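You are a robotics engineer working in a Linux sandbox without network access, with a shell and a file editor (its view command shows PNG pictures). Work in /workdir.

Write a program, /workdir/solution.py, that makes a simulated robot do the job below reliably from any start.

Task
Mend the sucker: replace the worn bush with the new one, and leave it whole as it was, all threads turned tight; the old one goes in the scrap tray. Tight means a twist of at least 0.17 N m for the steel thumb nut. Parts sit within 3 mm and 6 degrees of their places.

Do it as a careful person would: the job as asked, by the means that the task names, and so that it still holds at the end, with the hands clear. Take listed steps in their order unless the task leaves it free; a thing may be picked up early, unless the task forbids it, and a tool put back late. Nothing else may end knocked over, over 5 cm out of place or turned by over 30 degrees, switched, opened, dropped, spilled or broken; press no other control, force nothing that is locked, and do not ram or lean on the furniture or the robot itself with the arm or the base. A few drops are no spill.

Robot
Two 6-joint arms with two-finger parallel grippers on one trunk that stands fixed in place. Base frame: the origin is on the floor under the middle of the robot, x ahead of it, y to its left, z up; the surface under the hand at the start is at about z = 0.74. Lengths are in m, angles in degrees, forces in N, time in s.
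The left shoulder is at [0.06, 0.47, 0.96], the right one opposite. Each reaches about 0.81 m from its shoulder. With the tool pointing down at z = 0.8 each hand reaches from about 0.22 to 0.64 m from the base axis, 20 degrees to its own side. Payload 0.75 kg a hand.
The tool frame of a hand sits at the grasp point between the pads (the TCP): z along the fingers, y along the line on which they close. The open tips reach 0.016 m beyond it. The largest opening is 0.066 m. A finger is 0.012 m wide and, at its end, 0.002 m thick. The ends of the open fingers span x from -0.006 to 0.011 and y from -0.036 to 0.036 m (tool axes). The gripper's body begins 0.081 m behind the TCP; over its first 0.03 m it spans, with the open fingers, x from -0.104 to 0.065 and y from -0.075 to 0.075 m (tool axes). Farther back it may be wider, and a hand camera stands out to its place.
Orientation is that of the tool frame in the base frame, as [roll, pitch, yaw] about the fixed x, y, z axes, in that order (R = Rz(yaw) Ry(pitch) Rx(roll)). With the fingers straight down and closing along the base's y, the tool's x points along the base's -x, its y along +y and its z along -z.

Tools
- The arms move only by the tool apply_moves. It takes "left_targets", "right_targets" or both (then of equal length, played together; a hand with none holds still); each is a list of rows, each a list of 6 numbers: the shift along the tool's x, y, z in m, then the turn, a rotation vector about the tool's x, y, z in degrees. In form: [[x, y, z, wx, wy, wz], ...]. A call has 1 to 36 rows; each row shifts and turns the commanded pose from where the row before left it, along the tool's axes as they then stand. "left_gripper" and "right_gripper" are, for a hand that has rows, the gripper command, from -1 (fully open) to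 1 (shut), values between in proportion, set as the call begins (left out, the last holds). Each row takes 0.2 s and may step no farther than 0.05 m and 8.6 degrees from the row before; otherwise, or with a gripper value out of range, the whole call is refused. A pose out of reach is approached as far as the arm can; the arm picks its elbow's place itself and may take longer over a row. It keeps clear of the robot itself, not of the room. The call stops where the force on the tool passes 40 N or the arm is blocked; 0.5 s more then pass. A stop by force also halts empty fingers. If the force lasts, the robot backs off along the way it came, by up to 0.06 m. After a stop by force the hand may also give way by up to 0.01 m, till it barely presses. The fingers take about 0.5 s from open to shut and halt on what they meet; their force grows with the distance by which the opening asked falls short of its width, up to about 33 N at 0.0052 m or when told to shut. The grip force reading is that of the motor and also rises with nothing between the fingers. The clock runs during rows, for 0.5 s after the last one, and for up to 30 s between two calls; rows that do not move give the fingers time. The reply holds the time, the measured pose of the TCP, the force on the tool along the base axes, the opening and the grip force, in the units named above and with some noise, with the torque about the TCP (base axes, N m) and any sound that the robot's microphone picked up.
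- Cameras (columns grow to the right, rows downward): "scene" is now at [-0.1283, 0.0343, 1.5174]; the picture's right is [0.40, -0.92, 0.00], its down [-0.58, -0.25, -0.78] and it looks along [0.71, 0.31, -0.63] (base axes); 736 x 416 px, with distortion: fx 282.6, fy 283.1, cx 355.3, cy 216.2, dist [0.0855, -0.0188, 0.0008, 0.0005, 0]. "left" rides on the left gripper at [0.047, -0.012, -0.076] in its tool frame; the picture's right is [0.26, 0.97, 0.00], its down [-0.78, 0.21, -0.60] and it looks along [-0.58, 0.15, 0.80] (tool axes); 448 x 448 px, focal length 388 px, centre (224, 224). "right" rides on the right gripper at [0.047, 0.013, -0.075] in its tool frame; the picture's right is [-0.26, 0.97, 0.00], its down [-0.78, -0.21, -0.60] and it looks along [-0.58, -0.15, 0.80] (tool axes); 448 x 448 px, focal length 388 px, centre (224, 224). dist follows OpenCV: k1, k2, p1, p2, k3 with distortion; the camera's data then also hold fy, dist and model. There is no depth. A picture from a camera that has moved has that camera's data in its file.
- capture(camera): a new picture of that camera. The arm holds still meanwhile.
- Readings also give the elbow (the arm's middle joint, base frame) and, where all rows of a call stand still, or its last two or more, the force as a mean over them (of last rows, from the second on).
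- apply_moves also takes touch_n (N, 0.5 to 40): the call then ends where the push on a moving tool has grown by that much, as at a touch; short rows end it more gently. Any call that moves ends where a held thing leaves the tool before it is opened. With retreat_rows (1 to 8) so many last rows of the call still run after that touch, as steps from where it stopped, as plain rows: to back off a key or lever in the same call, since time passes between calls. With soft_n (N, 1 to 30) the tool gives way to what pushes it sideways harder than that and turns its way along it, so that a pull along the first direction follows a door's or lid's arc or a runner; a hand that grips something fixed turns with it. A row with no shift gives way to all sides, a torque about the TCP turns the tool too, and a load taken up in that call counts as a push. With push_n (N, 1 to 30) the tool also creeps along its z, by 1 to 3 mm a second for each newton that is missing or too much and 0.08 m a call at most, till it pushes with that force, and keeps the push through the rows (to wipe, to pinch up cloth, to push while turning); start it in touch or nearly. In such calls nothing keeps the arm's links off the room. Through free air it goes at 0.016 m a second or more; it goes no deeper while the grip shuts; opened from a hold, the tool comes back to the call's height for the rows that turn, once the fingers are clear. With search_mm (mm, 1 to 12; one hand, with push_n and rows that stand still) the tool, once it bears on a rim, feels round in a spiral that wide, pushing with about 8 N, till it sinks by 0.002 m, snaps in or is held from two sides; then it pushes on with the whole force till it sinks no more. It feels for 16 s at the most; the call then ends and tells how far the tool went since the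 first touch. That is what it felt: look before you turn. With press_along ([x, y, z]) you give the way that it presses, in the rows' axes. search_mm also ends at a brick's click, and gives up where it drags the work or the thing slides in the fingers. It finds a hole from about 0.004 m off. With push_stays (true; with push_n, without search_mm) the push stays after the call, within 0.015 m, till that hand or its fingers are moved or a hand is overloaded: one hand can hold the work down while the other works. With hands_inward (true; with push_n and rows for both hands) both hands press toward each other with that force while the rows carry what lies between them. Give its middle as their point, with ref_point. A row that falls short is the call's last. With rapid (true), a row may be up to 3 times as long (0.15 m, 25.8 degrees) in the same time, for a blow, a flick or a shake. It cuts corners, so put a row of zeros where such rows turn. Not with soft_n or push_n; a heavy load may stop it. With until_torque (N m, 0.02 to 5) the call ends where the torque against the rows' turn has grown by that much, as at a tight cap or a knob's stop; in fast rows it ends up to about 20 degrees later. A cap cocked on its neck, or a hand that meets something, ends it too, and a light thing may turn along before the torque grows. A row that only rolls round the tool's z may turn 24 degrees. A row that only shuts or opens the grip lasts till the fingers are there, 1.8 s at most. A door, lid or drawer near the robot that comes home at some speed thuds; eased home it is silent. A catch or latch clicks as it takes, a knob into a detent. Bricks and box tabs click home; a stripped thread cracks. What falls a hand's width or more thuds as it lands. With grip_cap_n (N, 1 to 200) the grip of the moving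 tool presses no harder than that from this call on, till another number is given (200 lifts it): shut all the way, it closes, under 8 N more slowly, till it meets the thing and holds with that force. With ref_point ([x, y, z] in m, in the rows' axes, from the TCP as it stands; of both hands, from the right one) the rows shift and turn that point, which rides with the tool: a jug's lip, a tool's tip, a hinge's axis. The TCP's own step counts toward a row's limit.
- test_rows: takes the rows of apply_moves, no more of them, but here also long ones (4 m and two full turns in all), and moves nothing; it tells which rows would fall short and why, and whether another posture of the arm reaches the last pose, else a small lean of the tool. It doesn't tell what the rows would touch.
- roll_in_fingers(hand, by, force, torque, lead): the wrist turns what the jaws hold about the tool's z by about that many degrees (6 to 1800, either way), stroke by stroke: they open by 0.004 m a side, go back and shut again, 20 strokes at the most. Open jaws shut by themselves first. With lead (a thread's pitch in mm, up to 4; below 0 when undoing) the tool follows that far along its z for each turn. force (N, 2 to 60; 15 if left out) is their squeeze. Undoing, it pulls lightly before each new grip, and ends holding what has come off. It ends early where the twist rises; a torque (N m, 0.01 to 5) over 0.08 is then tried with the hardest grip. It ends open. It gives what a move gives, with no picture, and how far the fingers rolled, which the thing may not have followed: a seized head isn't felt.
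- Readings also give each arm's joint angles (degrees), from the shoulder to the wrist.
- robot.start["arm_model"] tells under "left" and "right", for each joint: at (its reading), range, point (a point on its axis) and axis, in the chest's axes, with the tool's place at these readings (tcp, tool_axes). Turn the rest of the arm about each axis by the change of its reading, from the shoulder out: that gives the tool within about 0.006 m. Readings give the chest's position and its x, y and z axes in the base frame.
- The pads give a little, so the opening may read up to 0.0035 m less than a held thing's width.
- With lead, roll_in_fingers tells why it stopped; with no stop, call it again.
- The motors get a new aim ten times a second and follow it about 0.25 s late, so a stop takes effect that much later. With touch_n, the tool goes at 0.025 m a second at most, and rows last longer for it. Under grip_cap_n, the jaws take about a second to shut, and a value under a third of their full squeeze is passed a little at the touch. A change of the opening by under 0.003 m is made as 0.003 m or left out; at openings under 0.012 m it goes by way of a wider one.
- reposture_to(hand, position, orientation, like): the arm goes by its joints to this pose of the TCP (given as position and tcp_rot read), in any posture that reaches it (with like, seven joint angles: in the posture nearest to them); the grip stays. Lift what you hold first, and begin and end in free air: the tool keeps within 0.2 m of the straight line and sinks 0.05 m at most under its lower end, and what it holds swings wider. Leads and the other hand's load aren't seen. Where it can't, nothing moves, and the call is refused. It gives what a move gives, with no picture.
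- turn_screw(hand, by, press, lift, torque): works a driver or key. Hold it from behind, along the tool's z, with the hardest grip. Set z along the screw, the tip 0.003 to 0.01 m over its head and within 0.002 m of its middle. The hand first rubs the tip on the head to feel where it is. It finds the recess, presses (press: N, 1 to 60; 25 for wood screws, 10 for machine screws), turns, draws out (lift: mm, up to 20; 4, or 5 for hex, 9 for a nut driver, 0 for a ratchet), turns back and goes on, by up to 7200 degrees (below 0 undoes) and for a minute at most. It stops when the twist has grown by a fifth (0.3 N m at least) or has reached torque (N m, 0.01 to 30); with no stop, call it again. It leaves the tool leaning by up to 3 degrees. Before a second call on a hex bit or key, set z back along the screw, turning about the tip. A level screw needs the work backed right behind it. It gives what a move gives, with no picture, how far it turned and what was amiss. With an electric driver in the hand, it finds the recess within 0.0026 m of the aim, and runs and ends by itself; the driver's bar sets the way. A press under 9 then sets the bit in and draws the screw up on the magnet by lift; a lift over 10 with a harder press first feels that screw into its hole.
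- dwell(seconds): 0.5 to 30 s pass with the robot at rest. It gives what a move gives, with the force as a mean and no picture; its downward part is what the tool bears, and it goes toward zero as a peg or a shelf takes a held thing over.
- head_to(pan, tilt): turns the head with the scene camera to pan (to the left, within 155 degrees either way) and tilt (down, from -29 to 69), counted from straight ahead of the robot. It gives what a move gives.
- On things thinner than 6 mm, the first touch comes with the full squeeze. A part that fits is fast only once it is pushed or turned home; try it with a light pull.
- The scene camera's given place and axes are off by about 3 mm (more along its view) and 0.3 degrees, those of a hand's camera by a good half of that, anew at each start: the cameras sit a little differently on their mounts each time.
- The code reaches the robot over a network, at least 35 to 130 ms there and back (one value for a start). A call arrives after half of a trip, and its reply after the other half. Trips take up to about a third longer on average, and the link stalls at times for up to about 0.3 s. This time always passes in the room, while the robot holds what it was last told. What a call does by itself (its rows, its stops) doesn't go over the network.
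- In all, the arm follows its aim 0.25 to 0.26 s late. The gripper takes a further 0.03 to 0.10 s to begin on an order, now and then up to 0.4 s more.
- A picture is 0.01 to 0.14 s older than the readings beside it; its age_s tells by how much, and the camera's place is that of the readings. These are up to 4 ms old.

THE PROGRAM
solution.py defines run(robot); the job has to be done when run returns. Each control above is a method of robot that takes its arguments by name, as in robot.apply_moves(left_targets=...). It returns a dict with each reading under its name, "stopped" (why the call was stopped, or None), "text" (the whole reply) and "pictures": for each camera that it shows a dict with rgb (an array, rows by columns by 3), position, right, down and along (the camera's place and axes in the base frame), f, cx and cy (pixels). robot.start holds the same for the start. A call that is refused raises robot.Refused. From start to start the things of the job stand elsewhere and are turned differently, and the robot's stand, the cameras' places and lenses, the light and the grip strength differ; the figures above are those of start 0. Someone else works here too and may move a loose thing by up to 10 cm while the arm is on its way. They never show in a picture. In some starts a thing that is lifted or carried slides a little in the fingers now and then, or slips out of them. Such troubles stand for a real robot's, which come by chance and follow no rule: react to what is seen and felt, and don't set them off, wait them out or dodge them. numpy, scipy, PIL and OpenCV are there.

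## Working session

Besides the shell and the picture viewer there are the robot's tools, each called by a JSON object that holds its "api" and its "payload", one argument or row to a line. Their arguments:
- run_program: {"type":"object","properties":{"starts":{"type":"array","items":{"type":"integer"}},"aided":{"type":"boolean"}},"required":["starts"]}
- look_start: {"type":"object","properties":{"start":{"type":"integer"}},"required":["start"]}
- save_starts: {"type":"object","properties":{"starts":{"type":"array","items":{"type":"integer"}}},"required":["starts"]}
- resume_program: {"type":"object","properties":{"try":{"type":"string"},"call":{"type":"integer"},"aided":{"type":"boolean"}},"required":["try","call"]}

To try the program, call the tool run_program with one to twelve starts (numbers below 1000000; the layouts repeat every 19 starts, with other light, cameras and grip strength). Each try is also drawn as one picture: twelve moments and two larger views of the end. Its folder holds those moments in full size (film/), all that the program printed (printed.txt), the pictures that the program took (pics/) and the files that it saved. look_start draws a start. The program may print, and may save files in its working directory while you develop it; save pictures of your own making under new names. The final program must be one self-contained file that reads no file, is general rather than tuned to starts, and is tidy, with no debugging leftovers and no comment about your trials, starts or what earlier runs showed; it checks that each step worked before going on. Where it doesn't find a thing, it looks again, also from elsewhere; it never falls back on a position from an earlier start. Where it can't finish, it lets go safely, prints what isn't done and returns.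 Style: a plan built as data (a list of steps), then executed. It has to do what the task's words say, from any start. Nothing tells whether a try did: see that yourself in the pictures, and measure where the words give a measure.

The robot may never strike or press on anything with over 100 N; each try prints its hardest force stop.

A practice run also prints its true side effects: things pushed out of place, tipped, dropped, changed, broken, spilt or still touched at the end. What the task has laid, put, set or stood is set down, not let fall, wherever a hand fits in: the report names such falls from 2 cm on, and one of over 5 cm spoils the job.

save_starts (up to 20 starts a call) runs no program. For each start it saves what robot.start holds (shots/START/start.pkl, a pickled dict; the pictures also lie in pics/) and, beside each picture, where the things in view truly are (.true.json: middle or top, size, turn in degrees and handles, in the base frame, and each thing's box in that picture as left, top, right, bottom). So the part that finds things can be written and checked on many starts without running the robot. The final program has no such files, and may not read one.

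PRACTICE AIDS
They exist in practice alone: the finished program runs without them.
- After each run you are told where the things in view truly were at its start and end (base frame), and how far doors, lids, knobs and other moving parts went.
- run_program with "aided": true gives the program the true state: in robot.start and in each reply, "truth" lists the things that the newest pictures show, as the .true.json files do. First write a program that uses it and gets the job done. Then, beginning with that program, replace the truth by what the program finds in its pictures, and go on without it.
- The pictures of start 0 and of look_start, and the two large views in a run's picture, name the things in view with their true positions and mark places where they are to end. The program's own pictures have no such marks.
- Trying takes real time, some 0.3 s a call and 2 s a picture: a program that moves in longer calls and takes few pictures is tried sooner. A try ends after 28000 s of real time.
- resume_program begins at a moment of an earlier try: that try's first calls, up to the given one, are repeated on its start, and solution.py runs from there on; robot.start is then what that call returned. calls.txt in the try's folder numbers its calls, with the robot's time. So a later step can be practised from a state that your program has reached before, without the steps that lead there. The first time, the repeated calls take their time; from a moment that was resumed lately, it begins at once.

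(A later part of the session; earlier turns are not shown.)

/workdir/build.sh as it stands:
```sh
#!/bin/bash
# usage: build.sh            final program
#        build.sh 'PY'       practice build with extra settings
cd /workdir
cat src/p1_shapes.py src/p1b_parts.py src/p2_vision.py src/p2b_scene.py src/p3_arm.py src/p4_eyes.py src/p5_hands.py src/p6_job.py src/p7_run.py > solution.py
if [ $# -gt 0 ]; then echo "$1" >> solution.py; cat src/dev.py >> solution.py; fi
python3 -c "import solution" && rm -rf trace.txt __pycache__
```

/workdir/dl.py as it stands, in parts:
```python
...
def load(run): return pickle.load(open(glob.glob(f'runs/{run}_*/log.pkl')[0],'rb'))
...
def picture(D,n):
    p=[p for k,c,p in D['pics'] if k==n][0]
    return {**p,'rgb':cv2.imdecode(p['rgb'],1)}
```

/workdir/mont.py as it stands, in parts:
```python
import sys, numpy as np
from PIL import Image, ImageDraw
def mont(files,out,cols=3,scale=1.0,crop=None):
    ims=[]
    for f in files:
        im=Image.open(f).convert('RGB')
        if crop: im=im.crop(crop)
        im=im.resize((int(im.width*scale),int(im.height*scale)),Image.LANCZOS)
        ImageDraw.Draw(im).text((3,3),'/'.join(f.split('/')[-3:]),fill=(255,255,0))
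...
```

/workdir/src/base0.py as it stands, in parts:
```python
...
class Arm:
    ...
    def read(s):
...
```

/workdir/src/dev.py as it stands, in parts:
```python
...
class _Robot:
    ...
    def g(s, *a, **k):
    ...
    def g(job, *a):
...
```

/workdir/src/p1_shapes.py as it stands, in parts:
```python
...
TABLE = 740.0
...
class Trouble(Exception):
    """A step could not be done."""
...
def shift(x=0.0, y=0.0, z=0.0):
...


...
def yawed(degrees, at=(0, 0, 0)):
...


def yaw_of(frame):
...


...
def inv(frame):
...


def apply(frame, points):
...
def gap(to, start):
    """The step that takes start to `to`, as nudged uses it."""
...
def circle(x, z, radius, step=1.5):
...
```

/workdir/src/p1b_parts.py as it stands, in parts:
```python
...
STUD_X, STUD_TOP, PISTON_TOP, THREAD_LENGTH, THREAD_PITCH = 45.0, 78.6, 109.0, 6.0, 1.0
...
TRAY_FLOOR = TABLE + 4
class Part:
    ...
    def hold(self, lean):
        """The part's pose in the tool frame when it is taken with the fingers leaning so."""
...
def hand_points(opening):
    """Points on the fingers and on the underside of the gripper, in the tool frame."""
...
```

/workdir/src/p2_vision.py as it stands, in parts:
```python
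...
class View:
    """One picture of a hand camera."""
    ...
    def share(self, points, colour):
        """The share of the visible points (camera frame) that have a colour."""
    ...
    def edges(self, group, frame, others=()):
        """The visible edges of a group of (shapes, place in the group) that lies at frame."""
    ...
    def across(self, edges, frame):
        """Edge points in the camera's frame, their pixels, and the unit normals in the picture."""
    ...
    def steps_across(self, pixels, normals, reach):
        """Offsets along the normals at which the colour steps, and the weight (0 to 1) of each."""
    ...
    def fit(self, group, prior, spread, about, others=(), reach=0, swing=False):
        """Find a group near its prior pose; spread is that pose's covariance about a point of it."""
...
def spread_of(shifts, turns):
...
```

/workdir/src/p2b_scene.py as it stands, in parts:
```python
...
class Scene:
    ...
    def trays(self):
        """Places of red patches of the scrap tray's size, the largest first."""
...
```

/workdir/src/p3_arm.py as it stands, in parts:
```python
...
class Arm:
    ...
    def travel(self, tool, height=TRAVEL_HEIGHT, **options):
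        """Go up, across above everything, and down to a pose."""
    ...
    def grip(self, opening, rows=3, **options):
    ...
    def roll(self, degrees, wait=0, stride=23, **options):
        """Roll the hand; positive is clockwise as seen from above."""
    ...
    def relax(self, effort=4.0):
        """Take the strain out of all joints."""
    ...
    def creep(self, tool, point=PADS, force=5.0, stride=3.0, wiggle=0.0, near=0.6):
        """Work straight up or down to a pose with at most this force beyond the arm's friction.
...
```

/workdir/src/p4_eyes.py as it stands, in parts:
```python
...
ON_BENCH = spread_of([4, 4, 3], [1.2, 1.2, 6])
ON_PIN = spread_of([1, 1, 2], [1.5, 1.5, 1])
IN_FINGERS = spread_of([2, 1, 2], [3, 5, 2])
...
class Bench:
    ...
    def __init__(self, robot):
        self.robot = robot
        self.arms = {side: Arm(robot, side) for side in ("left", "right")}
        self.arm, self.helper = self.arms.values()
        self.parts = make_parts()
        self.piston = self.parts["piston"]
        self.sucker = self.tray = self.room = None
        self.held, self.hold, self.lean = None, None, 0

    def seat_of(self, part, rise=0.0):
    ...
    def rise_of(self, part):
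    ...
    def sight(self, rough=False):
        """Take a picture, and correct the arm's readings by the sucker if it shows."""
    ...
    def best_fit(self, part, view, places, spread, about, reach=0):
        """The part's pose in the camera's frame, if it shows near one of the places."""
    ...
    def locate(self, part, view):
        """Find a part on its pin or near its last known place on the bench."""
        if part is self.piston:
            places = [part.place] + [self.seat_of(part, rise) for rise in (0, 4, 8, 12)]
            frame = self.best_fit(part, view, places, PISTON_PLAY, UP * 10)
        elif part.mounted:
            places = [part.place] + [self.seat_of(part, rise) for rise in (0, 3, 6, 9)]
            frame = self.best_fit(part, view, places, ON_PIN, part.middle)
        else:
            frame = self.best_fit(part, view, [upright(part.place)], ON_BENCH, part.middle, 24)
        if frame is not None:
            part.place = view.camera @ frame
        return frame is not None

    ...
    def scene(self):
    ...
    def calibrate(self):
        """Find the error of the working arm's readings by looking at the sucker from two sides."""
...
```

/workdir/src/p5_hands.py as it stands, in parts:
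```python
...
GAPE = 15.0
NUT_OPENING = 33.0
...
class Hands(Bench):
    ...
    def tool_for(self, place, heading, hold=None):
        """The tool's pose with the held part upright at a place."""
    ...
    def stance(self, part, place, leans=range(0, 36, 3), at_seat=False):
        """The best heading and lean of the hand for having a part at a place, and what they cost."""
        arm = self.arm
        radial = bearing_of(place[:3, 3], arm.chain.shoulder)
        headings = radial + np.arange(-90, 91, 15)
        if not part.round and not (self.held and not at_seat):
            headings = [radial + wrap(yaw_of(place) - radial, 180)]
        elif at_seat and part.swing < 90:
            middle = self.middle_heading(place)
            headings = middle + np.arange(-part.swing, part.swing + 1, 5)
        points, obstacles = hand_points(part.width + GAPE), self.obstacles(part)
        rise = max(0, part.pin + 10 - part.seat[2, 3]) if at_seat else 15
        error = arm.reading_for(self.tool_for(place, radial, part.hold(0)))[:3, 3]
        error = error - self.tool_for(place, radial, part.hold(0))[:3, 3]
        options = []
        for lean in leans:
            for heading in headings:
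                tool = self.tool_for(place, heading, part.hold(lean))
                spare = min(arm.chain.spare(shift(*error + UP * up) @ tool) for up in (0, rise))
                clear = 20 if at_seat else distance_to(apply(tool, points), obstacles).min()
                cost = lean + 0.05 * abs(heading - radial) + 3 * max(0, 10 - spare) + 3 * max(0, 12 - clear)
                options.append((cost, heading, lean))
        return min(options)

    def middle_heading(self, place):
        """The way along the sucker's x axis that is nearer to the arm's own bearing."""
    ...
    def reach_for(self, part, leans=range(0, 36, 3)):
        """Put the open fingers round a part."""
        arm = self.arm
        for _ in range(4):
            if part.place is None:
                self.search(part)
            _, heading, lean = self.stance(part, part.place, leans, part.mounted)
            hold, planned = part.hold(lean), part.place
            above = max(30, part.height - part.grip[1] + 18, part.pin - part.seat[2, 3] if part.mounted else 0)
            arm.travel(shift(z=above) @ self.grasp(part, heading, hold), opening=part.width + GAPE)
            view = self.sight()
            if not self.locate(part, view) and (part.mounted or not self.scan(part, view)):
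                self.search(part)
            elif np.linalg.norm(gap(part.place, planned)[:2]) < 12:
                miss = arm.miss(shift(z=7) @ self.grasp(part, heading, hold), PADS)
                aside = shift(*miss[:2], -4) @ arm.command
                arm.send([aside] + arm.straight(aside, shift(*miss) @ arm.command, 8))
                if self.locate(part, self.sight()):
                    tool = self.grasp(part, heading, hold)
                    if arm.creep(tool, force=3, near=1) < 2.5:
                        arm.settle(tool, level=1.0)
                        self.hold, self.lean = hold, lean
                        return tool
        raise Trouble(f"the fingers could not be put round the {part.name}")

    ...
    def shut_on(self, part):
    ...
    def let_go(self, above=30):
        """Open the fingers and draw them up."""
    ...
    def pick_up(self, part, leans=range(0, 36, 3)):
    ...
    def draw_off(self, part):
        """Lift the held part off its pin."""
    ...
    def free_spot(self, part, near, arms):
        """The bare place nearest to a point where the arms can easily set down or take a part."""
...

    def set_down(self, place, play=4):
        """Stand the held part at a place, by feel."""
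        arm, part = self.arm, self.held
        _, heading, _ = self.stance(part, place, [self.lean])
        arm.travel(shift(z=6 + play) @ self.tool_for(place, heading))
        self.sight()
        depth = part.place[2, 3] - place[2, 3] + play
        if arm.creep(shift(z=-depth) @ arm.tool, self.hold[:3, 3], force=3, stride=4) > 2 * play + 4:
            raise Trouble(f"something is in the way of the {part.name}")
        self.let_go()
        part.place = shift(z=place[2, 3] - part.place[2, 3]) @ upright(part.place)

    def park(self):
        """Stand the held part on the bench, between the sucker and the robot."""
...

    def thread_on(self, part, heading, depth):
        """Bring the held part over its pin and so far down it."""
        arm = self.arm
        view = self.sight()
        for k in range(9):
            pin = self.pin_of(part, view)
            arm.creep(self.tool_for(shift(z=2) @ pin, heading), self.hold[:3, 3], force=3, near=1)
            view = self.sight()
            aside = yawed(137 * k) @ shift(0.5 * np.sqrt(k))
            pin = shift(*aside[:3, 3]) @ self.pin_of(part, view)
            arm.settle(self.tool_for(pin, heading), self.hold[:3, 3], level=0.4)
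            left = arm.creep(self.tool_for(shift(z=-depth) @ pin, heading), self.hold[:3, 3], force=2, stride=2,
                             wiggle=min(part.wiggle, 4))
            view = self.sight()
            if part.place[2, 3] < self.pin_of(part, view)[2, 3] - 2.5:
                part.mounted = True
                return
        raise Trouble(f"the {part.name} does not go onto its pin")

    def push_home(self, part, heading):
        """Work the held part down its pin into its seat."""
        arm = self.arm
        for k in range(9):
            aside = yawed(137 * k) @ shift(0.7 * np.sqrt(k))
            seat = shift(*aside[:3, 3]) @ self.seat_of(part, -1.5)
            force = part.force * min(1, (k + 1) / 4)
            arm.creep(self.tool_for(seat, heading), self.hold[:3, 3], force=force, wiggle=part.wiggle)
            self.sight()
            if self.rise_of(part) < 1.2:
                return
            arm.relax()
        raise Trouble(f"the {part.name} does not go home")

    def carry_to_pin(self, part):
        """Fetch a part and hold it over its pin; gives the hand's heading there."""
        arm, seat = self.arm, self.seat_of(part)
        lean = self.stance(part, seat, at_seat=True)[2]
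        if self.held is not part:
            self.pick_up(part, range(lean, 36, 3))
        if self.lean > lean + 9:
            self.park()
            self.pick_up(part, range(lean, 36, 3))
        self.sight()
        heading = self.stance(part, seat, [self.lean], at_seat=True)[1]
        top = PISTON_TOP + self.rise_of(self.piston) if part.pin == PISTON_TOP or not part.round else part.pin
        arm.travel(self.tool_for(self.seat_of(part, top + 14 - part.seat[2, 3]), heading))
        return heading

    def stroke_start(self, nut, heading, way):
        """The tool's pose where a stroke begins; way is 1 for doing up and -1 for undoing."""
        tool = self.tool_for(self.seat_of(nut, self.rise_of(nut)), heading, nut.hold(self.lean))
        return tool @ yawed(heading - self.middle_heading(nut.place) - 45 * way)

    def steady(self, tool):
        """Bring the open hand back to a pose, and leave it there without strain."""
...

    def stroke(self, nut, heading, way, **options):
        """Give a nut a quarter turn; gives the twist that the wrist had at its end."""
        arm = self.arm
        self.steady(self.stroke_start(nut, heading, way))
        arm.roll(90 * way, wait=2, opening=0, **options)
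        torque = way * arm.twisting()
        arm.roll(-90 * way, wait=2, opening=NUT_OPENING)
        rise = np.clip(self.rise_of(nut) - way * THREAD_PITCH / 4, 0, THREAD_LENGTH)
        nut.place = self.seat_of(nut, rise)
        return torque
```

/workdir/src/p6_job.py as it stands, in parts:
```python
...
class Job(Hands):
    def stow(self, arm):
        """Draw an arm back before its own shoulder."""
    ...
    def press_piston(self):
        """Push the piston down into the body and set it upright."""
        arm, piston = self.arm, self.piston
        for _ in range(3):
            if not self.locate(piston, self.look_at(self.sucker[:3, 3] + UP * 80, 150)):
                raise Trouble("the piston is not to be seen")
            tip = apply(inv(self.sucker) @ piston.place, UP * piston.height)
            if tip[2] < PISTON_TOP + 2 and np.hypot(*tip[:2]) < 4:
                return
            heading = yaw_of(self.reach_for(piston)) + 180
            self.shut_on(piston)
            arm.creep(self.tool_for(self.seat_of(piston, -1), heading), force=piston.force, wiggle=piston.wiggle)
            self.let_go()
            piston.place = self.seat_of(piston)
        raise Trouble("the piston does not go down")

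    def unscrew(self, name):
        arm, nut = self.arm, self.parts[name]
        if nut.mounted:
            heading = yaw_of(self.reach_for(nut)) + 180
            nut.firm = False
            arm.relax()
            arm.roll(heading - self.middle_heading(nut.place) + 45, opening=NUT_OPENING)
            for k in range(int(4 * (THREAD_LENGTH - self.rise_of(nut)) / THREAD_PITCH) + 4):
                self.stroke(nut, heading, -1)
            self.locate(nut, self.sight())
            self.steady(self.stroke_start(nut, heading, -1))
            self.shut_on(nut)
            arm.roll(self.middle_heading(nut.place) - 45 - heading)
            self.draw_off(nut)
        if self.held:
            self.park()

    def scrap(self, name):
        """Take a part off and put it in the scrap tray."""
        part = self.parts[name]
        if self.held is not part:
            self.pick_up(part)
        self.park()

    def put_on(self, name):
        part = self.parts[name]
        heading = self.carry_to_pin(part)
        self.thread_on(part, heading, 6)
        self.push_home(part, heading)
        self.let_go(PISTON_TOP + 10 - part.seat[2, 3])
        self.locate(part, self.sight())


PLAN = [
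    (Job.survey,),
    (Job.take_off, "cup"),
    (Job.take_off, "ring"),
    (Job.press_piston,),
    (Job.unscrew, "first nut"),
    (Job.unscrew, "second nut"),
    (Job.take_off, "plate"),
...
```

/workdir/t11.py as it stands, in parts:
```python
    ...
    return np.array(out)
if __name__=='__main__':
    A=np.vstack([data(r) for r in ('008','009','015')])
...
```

```bash
cd /workdir && python3 - <<'EOF'
s=open('src/p4_eyes.py').read()
s=s.replace("ON_PIN = spread_of([1, 1, 2], [1.5, 1.5, 1])","ON_PIN = spread_of([2, 2, 2], [2, 2, 1])")
s=s.replace("frame = self.best_fit(part, view, places, ON_PIN, part.middle)","frame = self.best_fit(part, view, places, ON_PIN, part.middle)\n            if frame is None:\n                frame = self.best_fit(part, view, places[1:], ON_PIN, part.middle, 16)")
s=s.replace("self.held, self.hold, self.lean = None, None, 0","self.held, self.hold, self.heading, self.lean = None, None, 0.0, 0")
open('src/p4_eyes.py','w').write(s)

s=open('src/p5_hands.py').read()
s=s.replace('''                        self.hold, self.lean = hold, lean
                        return tool
''','''                        self.hold, self.heading, self.lean = hold, heading, lean
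                        return
''')
s=s.replace("def thread_on(self, part, heading, depth):","def thread_on(self, part, depth):")
s=s.replace("def push_home(self, part, heading):","def push_home(self, part):")
s=s.replace('''        arm = self.arm
        view = self.sight()
        for k in range(9):''','''        arm, heading = self.arm, self.heading
        view = self.sight()
        for k in range(9):''')
s=s.replace("arm.creep(self.tool_for(seat, heading), self.hold[:3, 3], force=force","arm.creep(self.tool_for(seat, self.heading), self.hold[:3, 3], force=force")
s=s.replace('''"""Fetch a part and hold it over its pin; gives the hand's heading there."""''','''"""Fetch a part and hold it over its pin."""''')
s=s.replace("        heading = self.stance(part, seat, [self.lean], at_seat=True)[1]","        self.heading = self.stance(part, seat, [self.lean], at_seat=True)[1]")
s=s.replace('''top + 14 - part.seat[2, 3]), heading))
        return heading''','''top + 14 - part.seat[2, 3]), self.heading))''')
s=s.replace("def stroke_start(self, nut, heading, way):","def stroke_start(self, nut, way):")
s=s.replace('''        tool = self.tool_for(self.seat_of(nut, self.rise_of(nut)), heading, nut.hold(self.lean))
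        return tool @ yawed(heading - self.middle_heading(nut.place) - 45 * way)''','''        tool = self.tool_for(self.seat_of(nut, self.rise_of(nut)), self.heading, nut.hold(self.lean))
        return tool @ yawed(self.heading - self.middle_heading(nut.place) - 45 * way)''')
s=s.replace('''        arm = self.arm
        for _ in range(4):
            if np.abs(arm.miss''','''        arm = self.arm
        turn = yaw_of(inv(arm.tool) @ tool)
        if abs(turn) > 10:
            arm.roll(turn, opening=NUT_OPENING)
        for _ in range(4):
            if np.abs(arm.miss''')
s=s.replace("def stroke(self, nut, heading, way, **options):","def stroke(self, nut, way, **options):").replace("self.stroke_start(nut, heading, way)","self.stroke_start(nut, way)")
s=s.replace('''    def set_down(self, place, play=4):''','''    def set_down(self, place, play=4, ground=plain):''')
s=s.replace('''        self.sight()
        depth =''','''        view = self.sight()
        if view.share(apply(inv(view.camera) @ place, circle(0, 0, part.radius + 8)[:, :3]), ground) < 0.6:
            raise Trouble(f"the place for the {part.name} is not as it was")
        depth =''')
open('src/p5_hands.py','w').write(s)

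s=open('src/p6_job.py').read()
s=s.replace('''            heading = yaw_of(self.reach_for(piston)) + 180
''','''            self.reach_for(piston)
''').replace("self.seat_of(piston, -1), heading)","self.seat_of(piston, -1), self.heading)")
a=s.index('    def unscrew(')
s=s[:a]+'''    def unscrew(self, name):
        arm, nut = self.arm, self.parts[name]
        if nut.mounted:
            self.reach_for(nut)
            nut.firm = False
            arm.relax()
            for _ in range(int(4 * max(0, THREAD_LENGTH - self.rise_of(nut)) / THREAD_PITCH) + 3):
                self.stroke(nut, -1)
            self.locate(nut, self.sight())
            self.steady(self.stroke_start(nut, -1))
            self.shut_on(nut)
            arm.roll(self.middle_heading(nut.place) - 45 - self.heading)
            self.draw_off(nut)
        if self.held:
            self.park()

    def find_tray(self):
        """Look where the tray is now; gives how far it has moved."""
        last, self.tray = self.tray, next(iter(self.scene().trays()), None)
        if self.tray is None:
            self.stow(self.arm)
            self.tray = next(iter(self.scene().trays()), None)
        if self.tray is None:
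            raise Trouble("the scrap tray is nowhere to be seen")
        return np.inf if last is None else np.linalg.norm(gap(self.tray, last)[:2])

    def change_hands(self):
        self.stow(self.arm)
        self.arm, self.helper = self.helper, self.arm

    def scrap(self, name):
        """Take a part off and put it in the scrap tray, with the other hand if it lies too far."""
        part = self.parts[name]
        if self.tray is None:
            self.find_tray()
        if part.mounted and self.held is not part:
            lean = self.stance(part, self.tray)[2]
            self.pick_up(part, range(lean if lean <= 12 else 0, 36, 3))
        if self.held and self.stance(part, self.tray)[2] > self.lean + 3:
            between = (self.sucker[:3, 3] + self.tray[:3, 3]) / 2
            self.set_down(self.free_spot(part, between, self.arms.values()))
        if not self.held:
            if self.stance(part, self.tray)[2] > 12:
                self.change_hands()
                self.calibrate()
            self.pick_up(part, range(self.stance(part, self.tray)[2], 36, 3))
        for _ in range(3):
            heading = self.stance(part, self.tray, [self.lean])[1]
            self.arm.travel(self.tool_for(shift(z=140) @ self.tray, heading))
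            if self.find_tray() < 15:
                break
        self.set_down(shift(z=TRAY_FLOOR - TABLE) @ self.tray, 10, red)
        self.sight()
        if self.arm.side == "right":
            self.change_hands()

    def put_on(self, name):
        part = self.parts[name]
        self.carry_to_pin(part)
        self.thread_on(part, 6)
        self.push_home(part)
        self.let_go(PISTON_TOP + 10 - part.seat[2, 3])
        self.locate(part, self.sight())

    def screw_on(self, name):
        arm, nut = self.arm, self.parts[name]
        self.carry_to_pin(nut)
        self.thread_on(nut, 5.5)
        arm.roll(self.heading - self.middle_heading(nut.place) + 45)
        arm.relax()
        self.held, arm.holding = None, 0.0
        arm.grip(NUT_OPENING)
        self.locate(nut, self.sight())
        for k in range(30):
            self.stroke(nut, 1, grip_cap_n=14)
            if k % 8 == 7:
                self.locate(nut, self.sight())
        arm.grip(NUT_OPENING, grip_cap_n=200)


PLAN = [
    (Job.survey,),
    (Job.take_off, "cup"),
    (Job.take_off, "ring"),
    (Job.press_piston,),
    (Job.unscrew, "first nut"),
    (Job.unscrew, "second nut"),
    (Job.take_off, "plate"),
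    (Job.scrap, "worn bush"),
    (Job.press_piston,),
    (Job.put_on, "new bush"),
    (Job.put_on, "plate"),
    (Job.screw_on, "second nut"),
    (Job.screw_on, "first nut"),
    (Job.put_on, "ring"),
    (Job.put_on, "cup"),
]
'''
open('src/p6_job.py','w').write(s)
s=open('src/p5_hands.py').read()
s=s.replace('''        points, obstacles = hand_points(part.width + GAPE), self.obstacles(part)
''','''        points = hand_points(part.width + GAPE)
        obstacles = [thing for thing in self.obstacles(part) if np.linalg.norm(gap(thing[1], place)[:2]) > 15]
''')
open('src/p5_hands.py','w').write(s)
EOF
./build.sh 'UPTO=9;RESUME=("017",4)'
```

```text
(no output)
```

{"api": "resume_program", "payload": {
  "try": "017_start0",
  "call": 96,
  "aided": true
}}

```text
start 0: the program ran to its end; ended at 444 s after 231 calls; force stops 0; side effects: lifter cover is still touched; picture: runs/018_start0/film.png
truly, at the start (base frame, m): sucker piston middle [0.509, 0.255, 0.802], turned -45.0 degrees; new bush middle [0.333, 0.271, 0.755], turned 20.0 degrees; blue cover plate middle [0.509, 0.255, 0.804], turned -45.0 degrees; white spacer ring middle [0.509, 0.255, 0.832], turned -45.0 degrees; steel thumb nut middle [0.477, 0.286, 0.814], turned -45.0 degrees; steel thumb nut middle [0.541, 0.223, 0.814], turned -45.0 degrees; red sucker cup middle [0.509, 0.255, 0.847], turned -45.0 degrees; worn bush middle [0.509, 0.255, 0.793], turned -45.0 degrees; scrap tray top [0.516, -0.134, 0.744], turned -56.0 degrees; scrap tray middle [0.516, -0.134, 0.752], turned -56.0 degrees
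truly, at the end (base frame, m): new bush middle [0.333, 0.271, 0.755], turned 20.0 degrees; blue cover plate middle [0.34, 0.108, 0.758], turned -53.0 degrees; white spacer ring middle [0.471, 0.373, 0.746], turned -32.0 degrees; steel thumb nut middle [0.393, 0.206, 0.746], turned -175.0 degrees; steel thumb nut middle [0.426, 0.411, 0.746], turned 66.0 degrees; red sucker cup middle [0.398, 0.347, 0.748], turned -39.0 degrees; scrap tray top [0.516, -0.134, 0.744], turned -56.0 degrees; scrap tray middle [0.516, -0.134, 0.752], turned -56.0 degrees
4 unscrew ('first nut',) @96; 5 unscrew ('second nut',) @195; 6 take_off ('plate',) @311; [327: the place for the plate is not as it was] ~~~~~~~~~~^^^^^^^^^^^^^^^^^^^^^^^^^^^^^^^^^^^^^^^^^^^^^^^^^^^^^^^^^^^^^^^^^^^^^^^^
  File "solution.py", line 1503, in g
    try: r = f(s, *a, **k)
             ~^^^^^^^^^^^^
  File "solution.py", line 1164, in set_down
    raise Trouble(f"the place for the {part.name} is not as it was")
<run_path>.Trouble: the place for the plate is not as it was


calls 327 pictures 13 real 243 clock 444.3
```

```bash
cd /workdir && cat > tr.sh <<'EOF'
#!/bin/bash
# tr.sh run [from to [all]]: trace; without 'all' the single moves are left out unless flagged
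f=$(ls runs/$1_*/trace.txt)
awk -v a=${2:-0} -v b=${3:-99999} '$1>=a && $1<=b' $f | if [ -n "$4" ]; then cat; else grep -vE '^ *[0-9]+ +(\. [^!]*$|> (creep|settle|let_go|look_at)|< (stroke|settle True|creep -?0\.))'; fi | sed -E 's/ +/ /g; s/\[ /[/g' | cut -c1-150
EOF
chmod +x tr.sh; ./tr.sh 018 160
```

```text
 173 < sight 0.58/356 corr [0. 0.1 0.2] [0.1 -0.1 0.2]
 173 < locate first nut True 0.64/112 foot [-44. -0.9 73.3] mid [-44.2 -0.8] tilt 1.8 | true [-45. -1.] foot 74 tilt 0
 180 > draw_off first nut
 182 < free_spot @[-49.6 -116.5 0. ]
 182 > set_down @[-49.6 -116.5 0. ]
 182 < stance (0.00,-38.58,0)
 184 < see_held first nut 0.53/69 moved [-0.2 0.4 -0.2] [1. -1.8 -0. ] foot [-45.8 -115.9 15.9] tilt 2.4 | true [-47. -117.] foot 17 tilt 0
 184 < sight 0.00/0 LOOSE corr [0. 0. 0.] [0. 0. 0.]
 191 < creep 2.98
 195 < sight 0.00/0 LOOSE corr [0. 0. 0.] [0. 0. 0.]
 195 < locate first nut True 0.63/112 foot [-46.7 -116.1 -0.4] mid [-46.8 -116.1] tilt 0.6 | true [-47. -117.] foot 0 tilt 0
 195 == 5 @call 195 clock 260.2
 195 ##### unscrew second nut
 195 > reach_for second nut
 195 < stance (0.12,-29.61,0)
 197 < sight 0.67/315 corr [-0.8 -0.1 0.3] [-0.1 0.1 0. ]
 197 < locate second nut True 0.64/112 foot [45.2 0.2 68.2] mid [45.1 0.1] tilt 1.0 | true [45. 0.] foot 68 tilt 0
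 199 < sight 0.57/290 corr [-0.1 0.1 0. ] [0. 0. -0.1]
 199 < locate second nut True 0.48/112 foot [45.2 0.1 68.3] mid [45.1 0.1] tilt 1.0 | true [45. 0.] foot 68 tilt 0
 202 < creep -2.34
 214 < settle False
 289 < sight 0.46/191 corr [-0.4 0.4 0.2] [0.3 -0.3 0.2]
 289 < locate second nut True 0.58/112 foot [44.8 -0.4 74.5] mid [44.8 -0.3] tilt 1.0 | true [45. 0.] foot 74 tilt 0
 295 > draw_off second nut
 298 < creep -7.34
 298 < free_spot @[-175.7 49.9 0. ]
 298 > set_down @[-175.7 49.9 0. ]
 298 < stance (0.00,-8.95,0)
 300 < see_held second nut 0.30/76 MISSED moved [0. 0. 0.] [0. 0. 0.] foot [-170.4 51.9 14.9] tilt 0.8 | true [-170. 52.] foot 14 tilt 1
 300 < sight 0.00/0 LOOSE corr [0. 0. 0.] [0. 0. 0.]
 307 < creep 4.23
 311 < sight 0.00/0 LOOSE corr [0. 0. 0.] [0. 0. 0.]
 311 < locate second nut True 0.44/112 foot [-169.6 52.9 -1.2] mid [-169.6 52.8] tilt 0.5 | true [-169. 52.] foot 0 tilt 0
 311 == 6 @call 311 clock 422.5
 311 ##### take_off plate
 311 > reach_for plate 
 311 < stance (0.95,-44.61,0)
 313 < sight 0.54/387 corr [-0.5 0.4 0.4] [0.1 0.2 -0.1]
 313 < locate plate True 0.77/154 foot [0. -0.4 61. ] mid [0. -0.3] tilt 0.1 | true [1. -1.] foot 60 tilt 0
 315 < sight 0.60/336 corr [-0.3 -0.1 -0.3] [-0.1 0.1 -0. ]
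 315 < locate plate True 0.76/156 foot [0.1 -0.4 61. ] mid [0.1 -0.4] tilt 0.2 | true [1. -1.] foot 60 tilt 0
 319 > draw_off plate
 325 < creep -7.75
 325 < free_spot @[-18.5 -224.9 0. ]
 325 > set_down @[-18.5 -224.9 0. ]
 325 < stance (0.00,-52.70,0)
 327 < see_held plate 0.68/163 moved [-0. 0.1 0.5] [-0.3 -0.2 -0. ] foot [-15.7 -223.6 15.1] tilt 0.6 | true [-16. -223.] foot 13 tilt 0
 327 < sight 0.00/0 LOOSE corr [0. 0. 0.] [0. 0. 0.]
 327 < set_down RAISED Trouble the place for the plate is not as it was
 327 STEP RAISED the place for the plate is not as it was
 327 Traceback (most recent call last):
```

```bash
cd /workdir && ./tr.sh 018 199 226 all; ./tr.sh 018 292 298 all; ./tr.sh 018 318 326 all; python3 mont.py v/a.png 4 0.8 $(ls runs/018*/pics/*left.png | head -12)
```

```text
 199 < sight 0.57/290 corr [-0.1 0.1 0. ] [0. 0. -0.1]
 199 < locate second nut True 0.48/112 foot [45.2 0.1 68.3] mid [45.1 0.1] tilt 1.0 | true [45. 0.] foot 68 tilt 0
 199 > creep @[45.6 0.2 87.8] force=3 near=1
 200 . pads [44.9 0.7 79.3] hd -30 lag [-0. 0.1 -1. 0.7 0.7 -0.6] eff 1.0 w 38.1 g 0 F [-4. 2. 2.] Tz 0.03 
 201 . pads [45.1 1.1 77.1] hd -30 lag [-0.2 0.2 -1.3 0.8 1. -0.9] eff 1.8 w 38.1 g 0 F [2. 0. 4.] Tz 0.04 
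 202 . pads [43.6 2. 73.4] hd -29 lag [-0.3 0.2 -0.8 0.5 0.5 -0.3] eff 1.7 w 38.1 g 0 F [6. -4. 6.] Tz 0.03 
 202 < creep -2.34
 202 > settle @[45.6 0.2 87.8] level=1.00
 203 . pads [43.6 2. 73.4] hd -29 lag [-0.4 0.1 -0.6 0.4 0.5 -0. ] eff 0.7 w 38.1 g 0 F [-15. 9. 3.] Tz 0.05 
 204 . pads [43.7 2. 73.4] hd -30 lag [-0.6 -0. -0.4 0.3 0.6 -0.2] eff -0.2 w 38.1 g 0 F [-9. 6. 2.] Tz -0.02 
 205 . pads [45.1 1.2 73.5] hd -30 lag [-0.6 0.1 -0.6 0.3 0.8 -0.4] eff 0.8 w 38.1 g 0 F [-18. 10. 3.] Tz -0.06 
 206 . pads [45.1 1.2 73.4] hd -30 lag [-0.6 0.1 -0.6 0.1 0.8 -0.4] eff 0.9 w 38.1 g 0 F [-15. 9. 3.] Tz -0.07 
 207 . pads [48.1 -2.4 73.2] hd -30 lag [-0.3 0.1 -0.6 0.2 0.3 -0.4] eff 0.9 w 38.1 g 0 F [3. -2. 3.] Tz -0.03 
 208 . pads [46.9 -3.5 73.5] hd -30 lag [-0.1 0.2 -0.8 0.5 0.5 -0.8] eff 1.6 w 38.1 g 0 F [-12. 6. 3.] Tz -0.03 
 209 . pads [46.4 -2.3 73.3] hd -30 lag [0.1 0.4 -1.1 0.5 0.8 -0.5] eff 3.1 w 38.1 g 0 F [4. -2. 3.] Tz 0.02 
 210 . pads [46.1 -1.3 73.2] hd -30 lag [0.3 0.5 -1.3 0.4 1. -0.3] eff 4.3 w 38.3 g 0 F [6. -4. 5.] Tz 0.08 
 211 . pads [46.1 -1.3 73.2] hd -30 lag [0.3 0.5 -1.3 0.8 1. -0.3] eff 4.3 w 38.3 g 0 F [4. -3. 4.] Tz 0.07 
 212 . pads [46.1 -1.3 73.2] hd -30 lag [0.3 0.5 -1.3 1. 1. -0.3] eff 4.4 w 38.3 g 0 F [-2. -1. 2.] Tz 0.04 
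 213 . pads [46.1 -1.2 72.9] hd -30 lag [0.5 0.5 -1.3 0.9 0.9 -0.3] eff 4.3 w 38.1 g 0 F [11. -9. 6.] Tz 0.12 
 214 . pads [46.1 -1.2 72.8] hd -30 lag [0.5 0.4 -1.1 1.2 0.7 -0.2] eff 3.7 w 38.1 g 0 F [9. -8. 6.] Tz 0.17 
 214 < settle False
 215 . pads [47.6 -1. 75.2] hd -30 lag [0. 0.5 -0.2 0.4 0.2 -0.2] eff 3.9 w 38.1 g 0 F [-13. 7. -0.] Tz -0.06 
 216 . pads [49.5 -0.1 78. ] hd -89 lag [-0. 0.4 -0.7 0.4 0.6 0.1] eff 3.7 w 33.2 g 0 F [3. -2. 1.] Tz 0.04 
 217 . pads [46.3 -0.1 74.8] hd -90 lag [0. 0.7 -0.9 0.4 0.8 -0.3] eff 6.0 w 33.2 g 0 F [11. -7. 1.] Tz -0.03 
 218 . pads [45.6 0.9 74.3] hd -1 lag [-0.1 0.6 -0.7 0.4 0.4 -1.9] eff 5.3 w 22.4 g 33 F [-4. 3. -0.] Tz -0.24 
 219 . pads [45.7 0.7 74.2] hd -90 lag [-0.1 0.7 -0.8 0.5 0.6 -0.1] eff 5.7 w 33.5 g 0 F [2. -1. 0.] Tz -0.02 
 219 < stroke 0.35
 220 . pads [45.4 0.6 74. ] hd -90 lag [-0.2 0.8 -0.8 0.4 0.5 -0.2] eff 7.2 w 33.5 g 0 F [12. -6. 1.] Tz 0.04 
 221 . pads [45.4 0.6 73.9] hd -90 lag [-0.2 1.1 -0.9 0.4 0.5 -0.4] eff 9.5 w 33.5 g 0 F [12. -6. -2.] Tz 0.04 
 222 . pads [44.8 0.3 73.2] hd -90 lag [-0.2 1.4 -1. 0.4 0.6 -0.5] eff 11.8 w 33.5 g 0 F [15. -8. -2.] Tz 0.0 
 223 . pads [44.8 0.3 73.2] hd -90 lag [-0.2 1.7 -1. 0.4 0.6 -0.6] eff 14.1 w 33.5 g 0 F [11. -6. -5.] Tz -0.07 
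 224 . pads [38.5 -6.1 73.3] hd -0 lag [0.1 1.2 -0.2 0.8 1.8 -0.8] eff 10.7 w 19.7 g 32 F [-9. 3. -1.] Tz 0.05 
 225 . pads [43.9 -2.4 75.1] hd -89 lag [0. 1.1 -0.4 0.4 0.5 -0. ] eff 9.7 w 32.7 g 0 F [3. -3. -1.] Tz -0.03 
 225 < stroke 0.15
 226 . pads [44.2 -0.9 75. ] hd -90 lag [0. 1.1 -0.2 0.5 0.5 -0.5] eff 9.7 w 32.7 g 0 F [-2. 0. -2.] Tz 0.01 
 292 . pads [45.3 -0.6 82.7] hd -89 lag [-0.3 0.2 -0.2 0.3 0.4 -0.3] eff 2.0 w 33.2 g 0 F [-15. 9. 0.] Tz 0.01 
 293 . pads [45.5 -0.9 83.4] hd -89 lag [-0.2 0.2 -0.3 0.3 0.5 -0.3] eff 1.8 w 22.4 g 33 F [-17. 10. 0.] Tz -0.09 
 294 . pads [45.5 -1. 84.3] hd -89 lag [0. 0.6 -0.1 0.3 0.5 -0. ] eff 5.1 w 22.4 g 33 F [-7. 4. -0.] Tz 0.0 
 295 . foot [46. 0.5 76. ] hd -30 lag [-0.2 0.7 -0.6 0.5 0.7 -0.7] eff 5.6 w 22.4 g 33 F [-3. 2. 2.] Tz -0.06 
 295 > draw_off second nut
 295 > creep @[46.9 0.9 105.9] force=6 stride=4 wiggle=0 near=2
 296 . foot [48.6 2.3 81.2] hd -30 lag [-0.2 1.7 -0.8 0.6 0.8 -0.5] eff 14.1 w 22.4 g 33 F [-6. 3. -5.] Tz 0.01 
 297 . foot [47.8 2.1 81.4] hd -30 lag [-0.2 2. -1. 0.4 0.6 -0.5] eff 17.2 w 22.4 g 33 F [2. -1. -7.] Tz -0.02 
 298 . foot [49.7 2.9 91.4] hd -30 lag [-0.2 2.2 -1.3 0.6 1.1 -0.5] eff 18.2 w 22.4 g 33 F [13. -7. -4.] Tz 0.03 
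 298 < creep -7.34
 298 < free_spot @[-175.7 49.9 0. ]
 298 > set_down @[-175.7 49.9 0. ]
 298 < stance (0.00,-8.95,0)
 318 . pads [3. -0.1 66.1] hd -44 lag [-0.4 0.1 -1.1 0.8 0.6 -0.6] eff 1.2 w 37.0 g 33 F [8. -4. 6.] Tz 0.06 
 319 . pads [3.1 0.1 66.7] hd -44 lag [-0. 0.5 0.1 0.2 0.2 -0.2] eff 4.2 w 37.0 g 34 F [-12. 6. -2.] Tz -0.08 
 319 > draw_off plate
 319 > creep @[3.1 0.1 100.3] force=12 stride=4 wiggle=1.50 near=2
 320 . foot [-0.1 0.3 64.6] hd -45 lag [-0.1 1.7 0.1 0.7 1. 0.6] eff 15.2 w 37.0 g 33 F [-8. 6. -5.] Tz 0.09 
 321 . foot [-0.2 0.4 65. ] hd -45 lag [0. 2.2 0. 0.5 0.4 -1.3] eff 20.1 w 37.0 g 33 F [7. -4. -9.] Tz -0.13 
 322 . foot [0. 0.6 68.5] hd -45 lag [0. 3. 0.2 1. 1.1 0.6] eff 27.6 w 37.0 g 34 F [6. -4. -13.] Tz 0.15 
 323 . foot [0.2 0.8 74.2] hd -45 lag [0.1 2.9 0.2 0.8 0.9 -1.6] eff 27.0 w 37.0 g 34 F [8. -4. -11.] Tz -0.21 
 324 . foot [6. 3.8 89.7] hd -45 lag [-0. 1.9 -0.2 0.6 0.4 -0.2] eff 16.8 w 37.0 g 33 F [8. -4. -6.] Tz 0.05 
 325 . foot [7.2 4.7 90.2] hd -44 lag [-0. 1.8 -0.2 0.5 0.1 -0.5] eff 16.3 w 37.0 g 33 F [14. -8. -4.] Tz 0.04 
 325 < creep -7.75
 325 < free_spot @[-18.5 -224.9 0. ]
 325 > set_down @[-18.5 -224.9 0. ]
 325 < stance (0.00,-52.70,0)
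 326 . foot [-15.7 -223.7 14.6] hd -53 lag [-0.2 -0.3 -0.5 0.1 0.6 -0.1] eff -3.3 w 37.0 g 34 F [3. -2. 4.] Tz 0.08 
```

View /workdir/v/a.png

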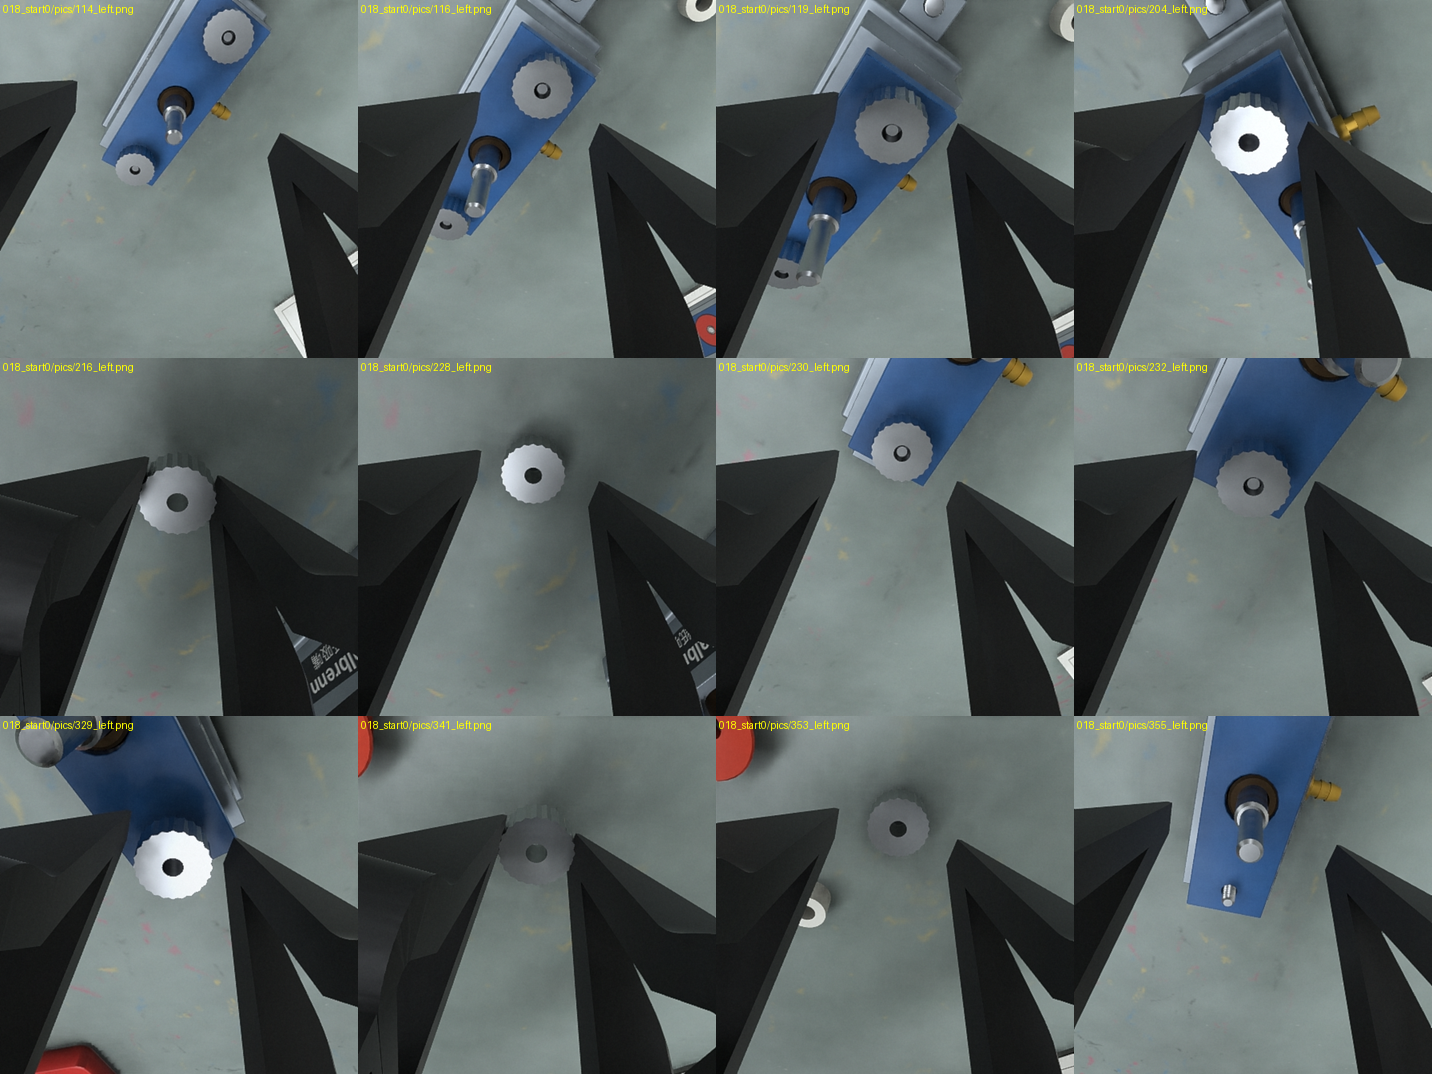

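```bash
cd /workdir && cat > rf.py <<'EOF'
from dl import *
def G(l): return [(globals()[n],p) for n,p in l]
def refit(D,f,**k):
    v=View(picture(D,f['n']));v.hidden=np.unpackbits(f['hidden']).reshape(448,448);v.camera=f['camera']
    a=dict(prior=f['prior'],spread=f['spread'],about=f['about'],others=G(f['others']),reach=f['reach'],swing=f['swing']);a.update(k)
    return v,v.fit(G(f['group']),**a)
def tile(v,f,r,S=2,half=None):
    im=cv2.resize(v.rgb[...,::-1].copy(),None,fx=S,fy=S,interpolation=cv2.INTER_CUBIC)
    E=v.edges(G(f['group']),r.frame,G(f['others']))
    if len(E):
        P,uv,n=v.across(E,r.frame);off,st=v.steps_across(uv,n,2);w=(st*np.exp(-.5*(off/.7)**2)).max(1)
        for (x,y),k in zip(uv,w): cv2.circle(im,(int((x+.5)*S),int((y+.5)*S)),1,(0,255,0) if k>.4 else (0,0,255),-1)
        if half:
            c=np.clip(uv.mean(0),half,448-half).astype(int)*S;im=im[c[1]-half*S:c[1]+half*S,c[0]-half*S:c[0]+half*S]
    elif half: im=im[:2*half*S,:2*half*S]
    im=im.copy();cv2.putText(im,f"{f['n']} {f['group'][0][0]} {r.score:.2f}/{r.count}",(3,14),0,.5,(0,255,255));return im
def sheet(ims,cols,out='v/a.png'):
    while len(ims)%cols: ims.append(0*ims[0])
    cv2.imwrite(out,np.vstack([np.hstack(ims[i:i+cols]) for i in range(0,len(ims),cols)]))
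def best(D,n,name):
    return max([f for f in D['fits'] if f['n']==n and f['group'][0][0]==name],key=lambda f:f['score']*np.sqrt(f['count']))
if __name__=='__main__':
    D=load(sys.argv[1]);ims=[]
    for a in sys.argv[3:]:
        n,name=a.split(':');f=best(D,int(n),name);v,r=refit(D,f);h=int(sys.argv[2]);ims.append(tile(v,f,r,3 if 0<h<80 else 2 if h else 1,h))
    sheet(ims,min(len(ims),4 if 0<h<90 else 3))
EOF
cat > t12.py <<'EOF'
from dl import *
for s in range(19):
    st=pickle.load(open(f'shots/{s}/start.pkl','rb'));o=[]
    for c in ('left','right'):
        v=View(st['pictures'][c]);g=np.linalg.norm(v.smooth[1:-1,1:]-v.smooth[1:-1,:-1]+v.smooth[2:,1:]-v.smooth[2:,:-1]+v.smooth[:-2,1:]-v.smooth[:-2,:-1],axis=2)/3/np.sqrt(3)
        o.append((round(float(np.median(g[:110])),2),round(float(np.percentile(g[:110],30)),2),int(np.median(v.rgb[:110]))))
    print(s,o,end=' | ')
EOF
python3 t12.py; python3 rf.py 018 60 173:NUT 184:NUT 195:NUT 199:NUT 289:NUT 300:NUT 311:NUT 197:NUT
```

```text
0 [(0.41, 0.28, 146), (0.78, 0.5, 137)] | 1 [(0.55, 0.38, 140), (0.75, 0.52, 139)] | 2 [(0.4, 0.27, 125), (0.93, 0.62, 146)] | 3 [(0.37, 0.25, 168), (0.87, 0.58, 162)] | 4 [(0.84, 0.59, 122), (0.54, 0.37, 127)] | 5 [(0.54, 0.38, 121), (0.36, 0.23, 152)] | 6 [(0.77, 0.54, 106), (0.37, 0.26, 111)] | 7 [(0.6, 0.42, 139), (0.38, 0.26, 131)] | 8 [(0.39, 0.27, 150), (0.57, 0.38, 132)] | 9 [(0.39, 0.27, 104), (0.55, 0.34, 110)] | 10 [(0.62, 0.43, 120), (0.8, 0.56, 149)] | 11 [(0.46, 0.32, 146), (0.27, 0.19, 115)] | 12 [(0.53, 0.37, 150), (0.57, 0.4, 138)] | 13 [(0.3, 0.21, 139), (0.92, 0.63, 127)] | 14 [(0.33, 0.23, 131), (0.4, 0.26, 156)] | 15 [(0.38, 0.25, 168), (0.72, 0.51, 142)] | 16 [(0.29, 0.2, 112), (0.46, 0.31, 113)] | 17 [(0.73, 0.51, 133), (0.68, 0.48, 116)] | 18 [(0.36, 0.25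, 130), (0.73, 0.51, 130)] | 
```

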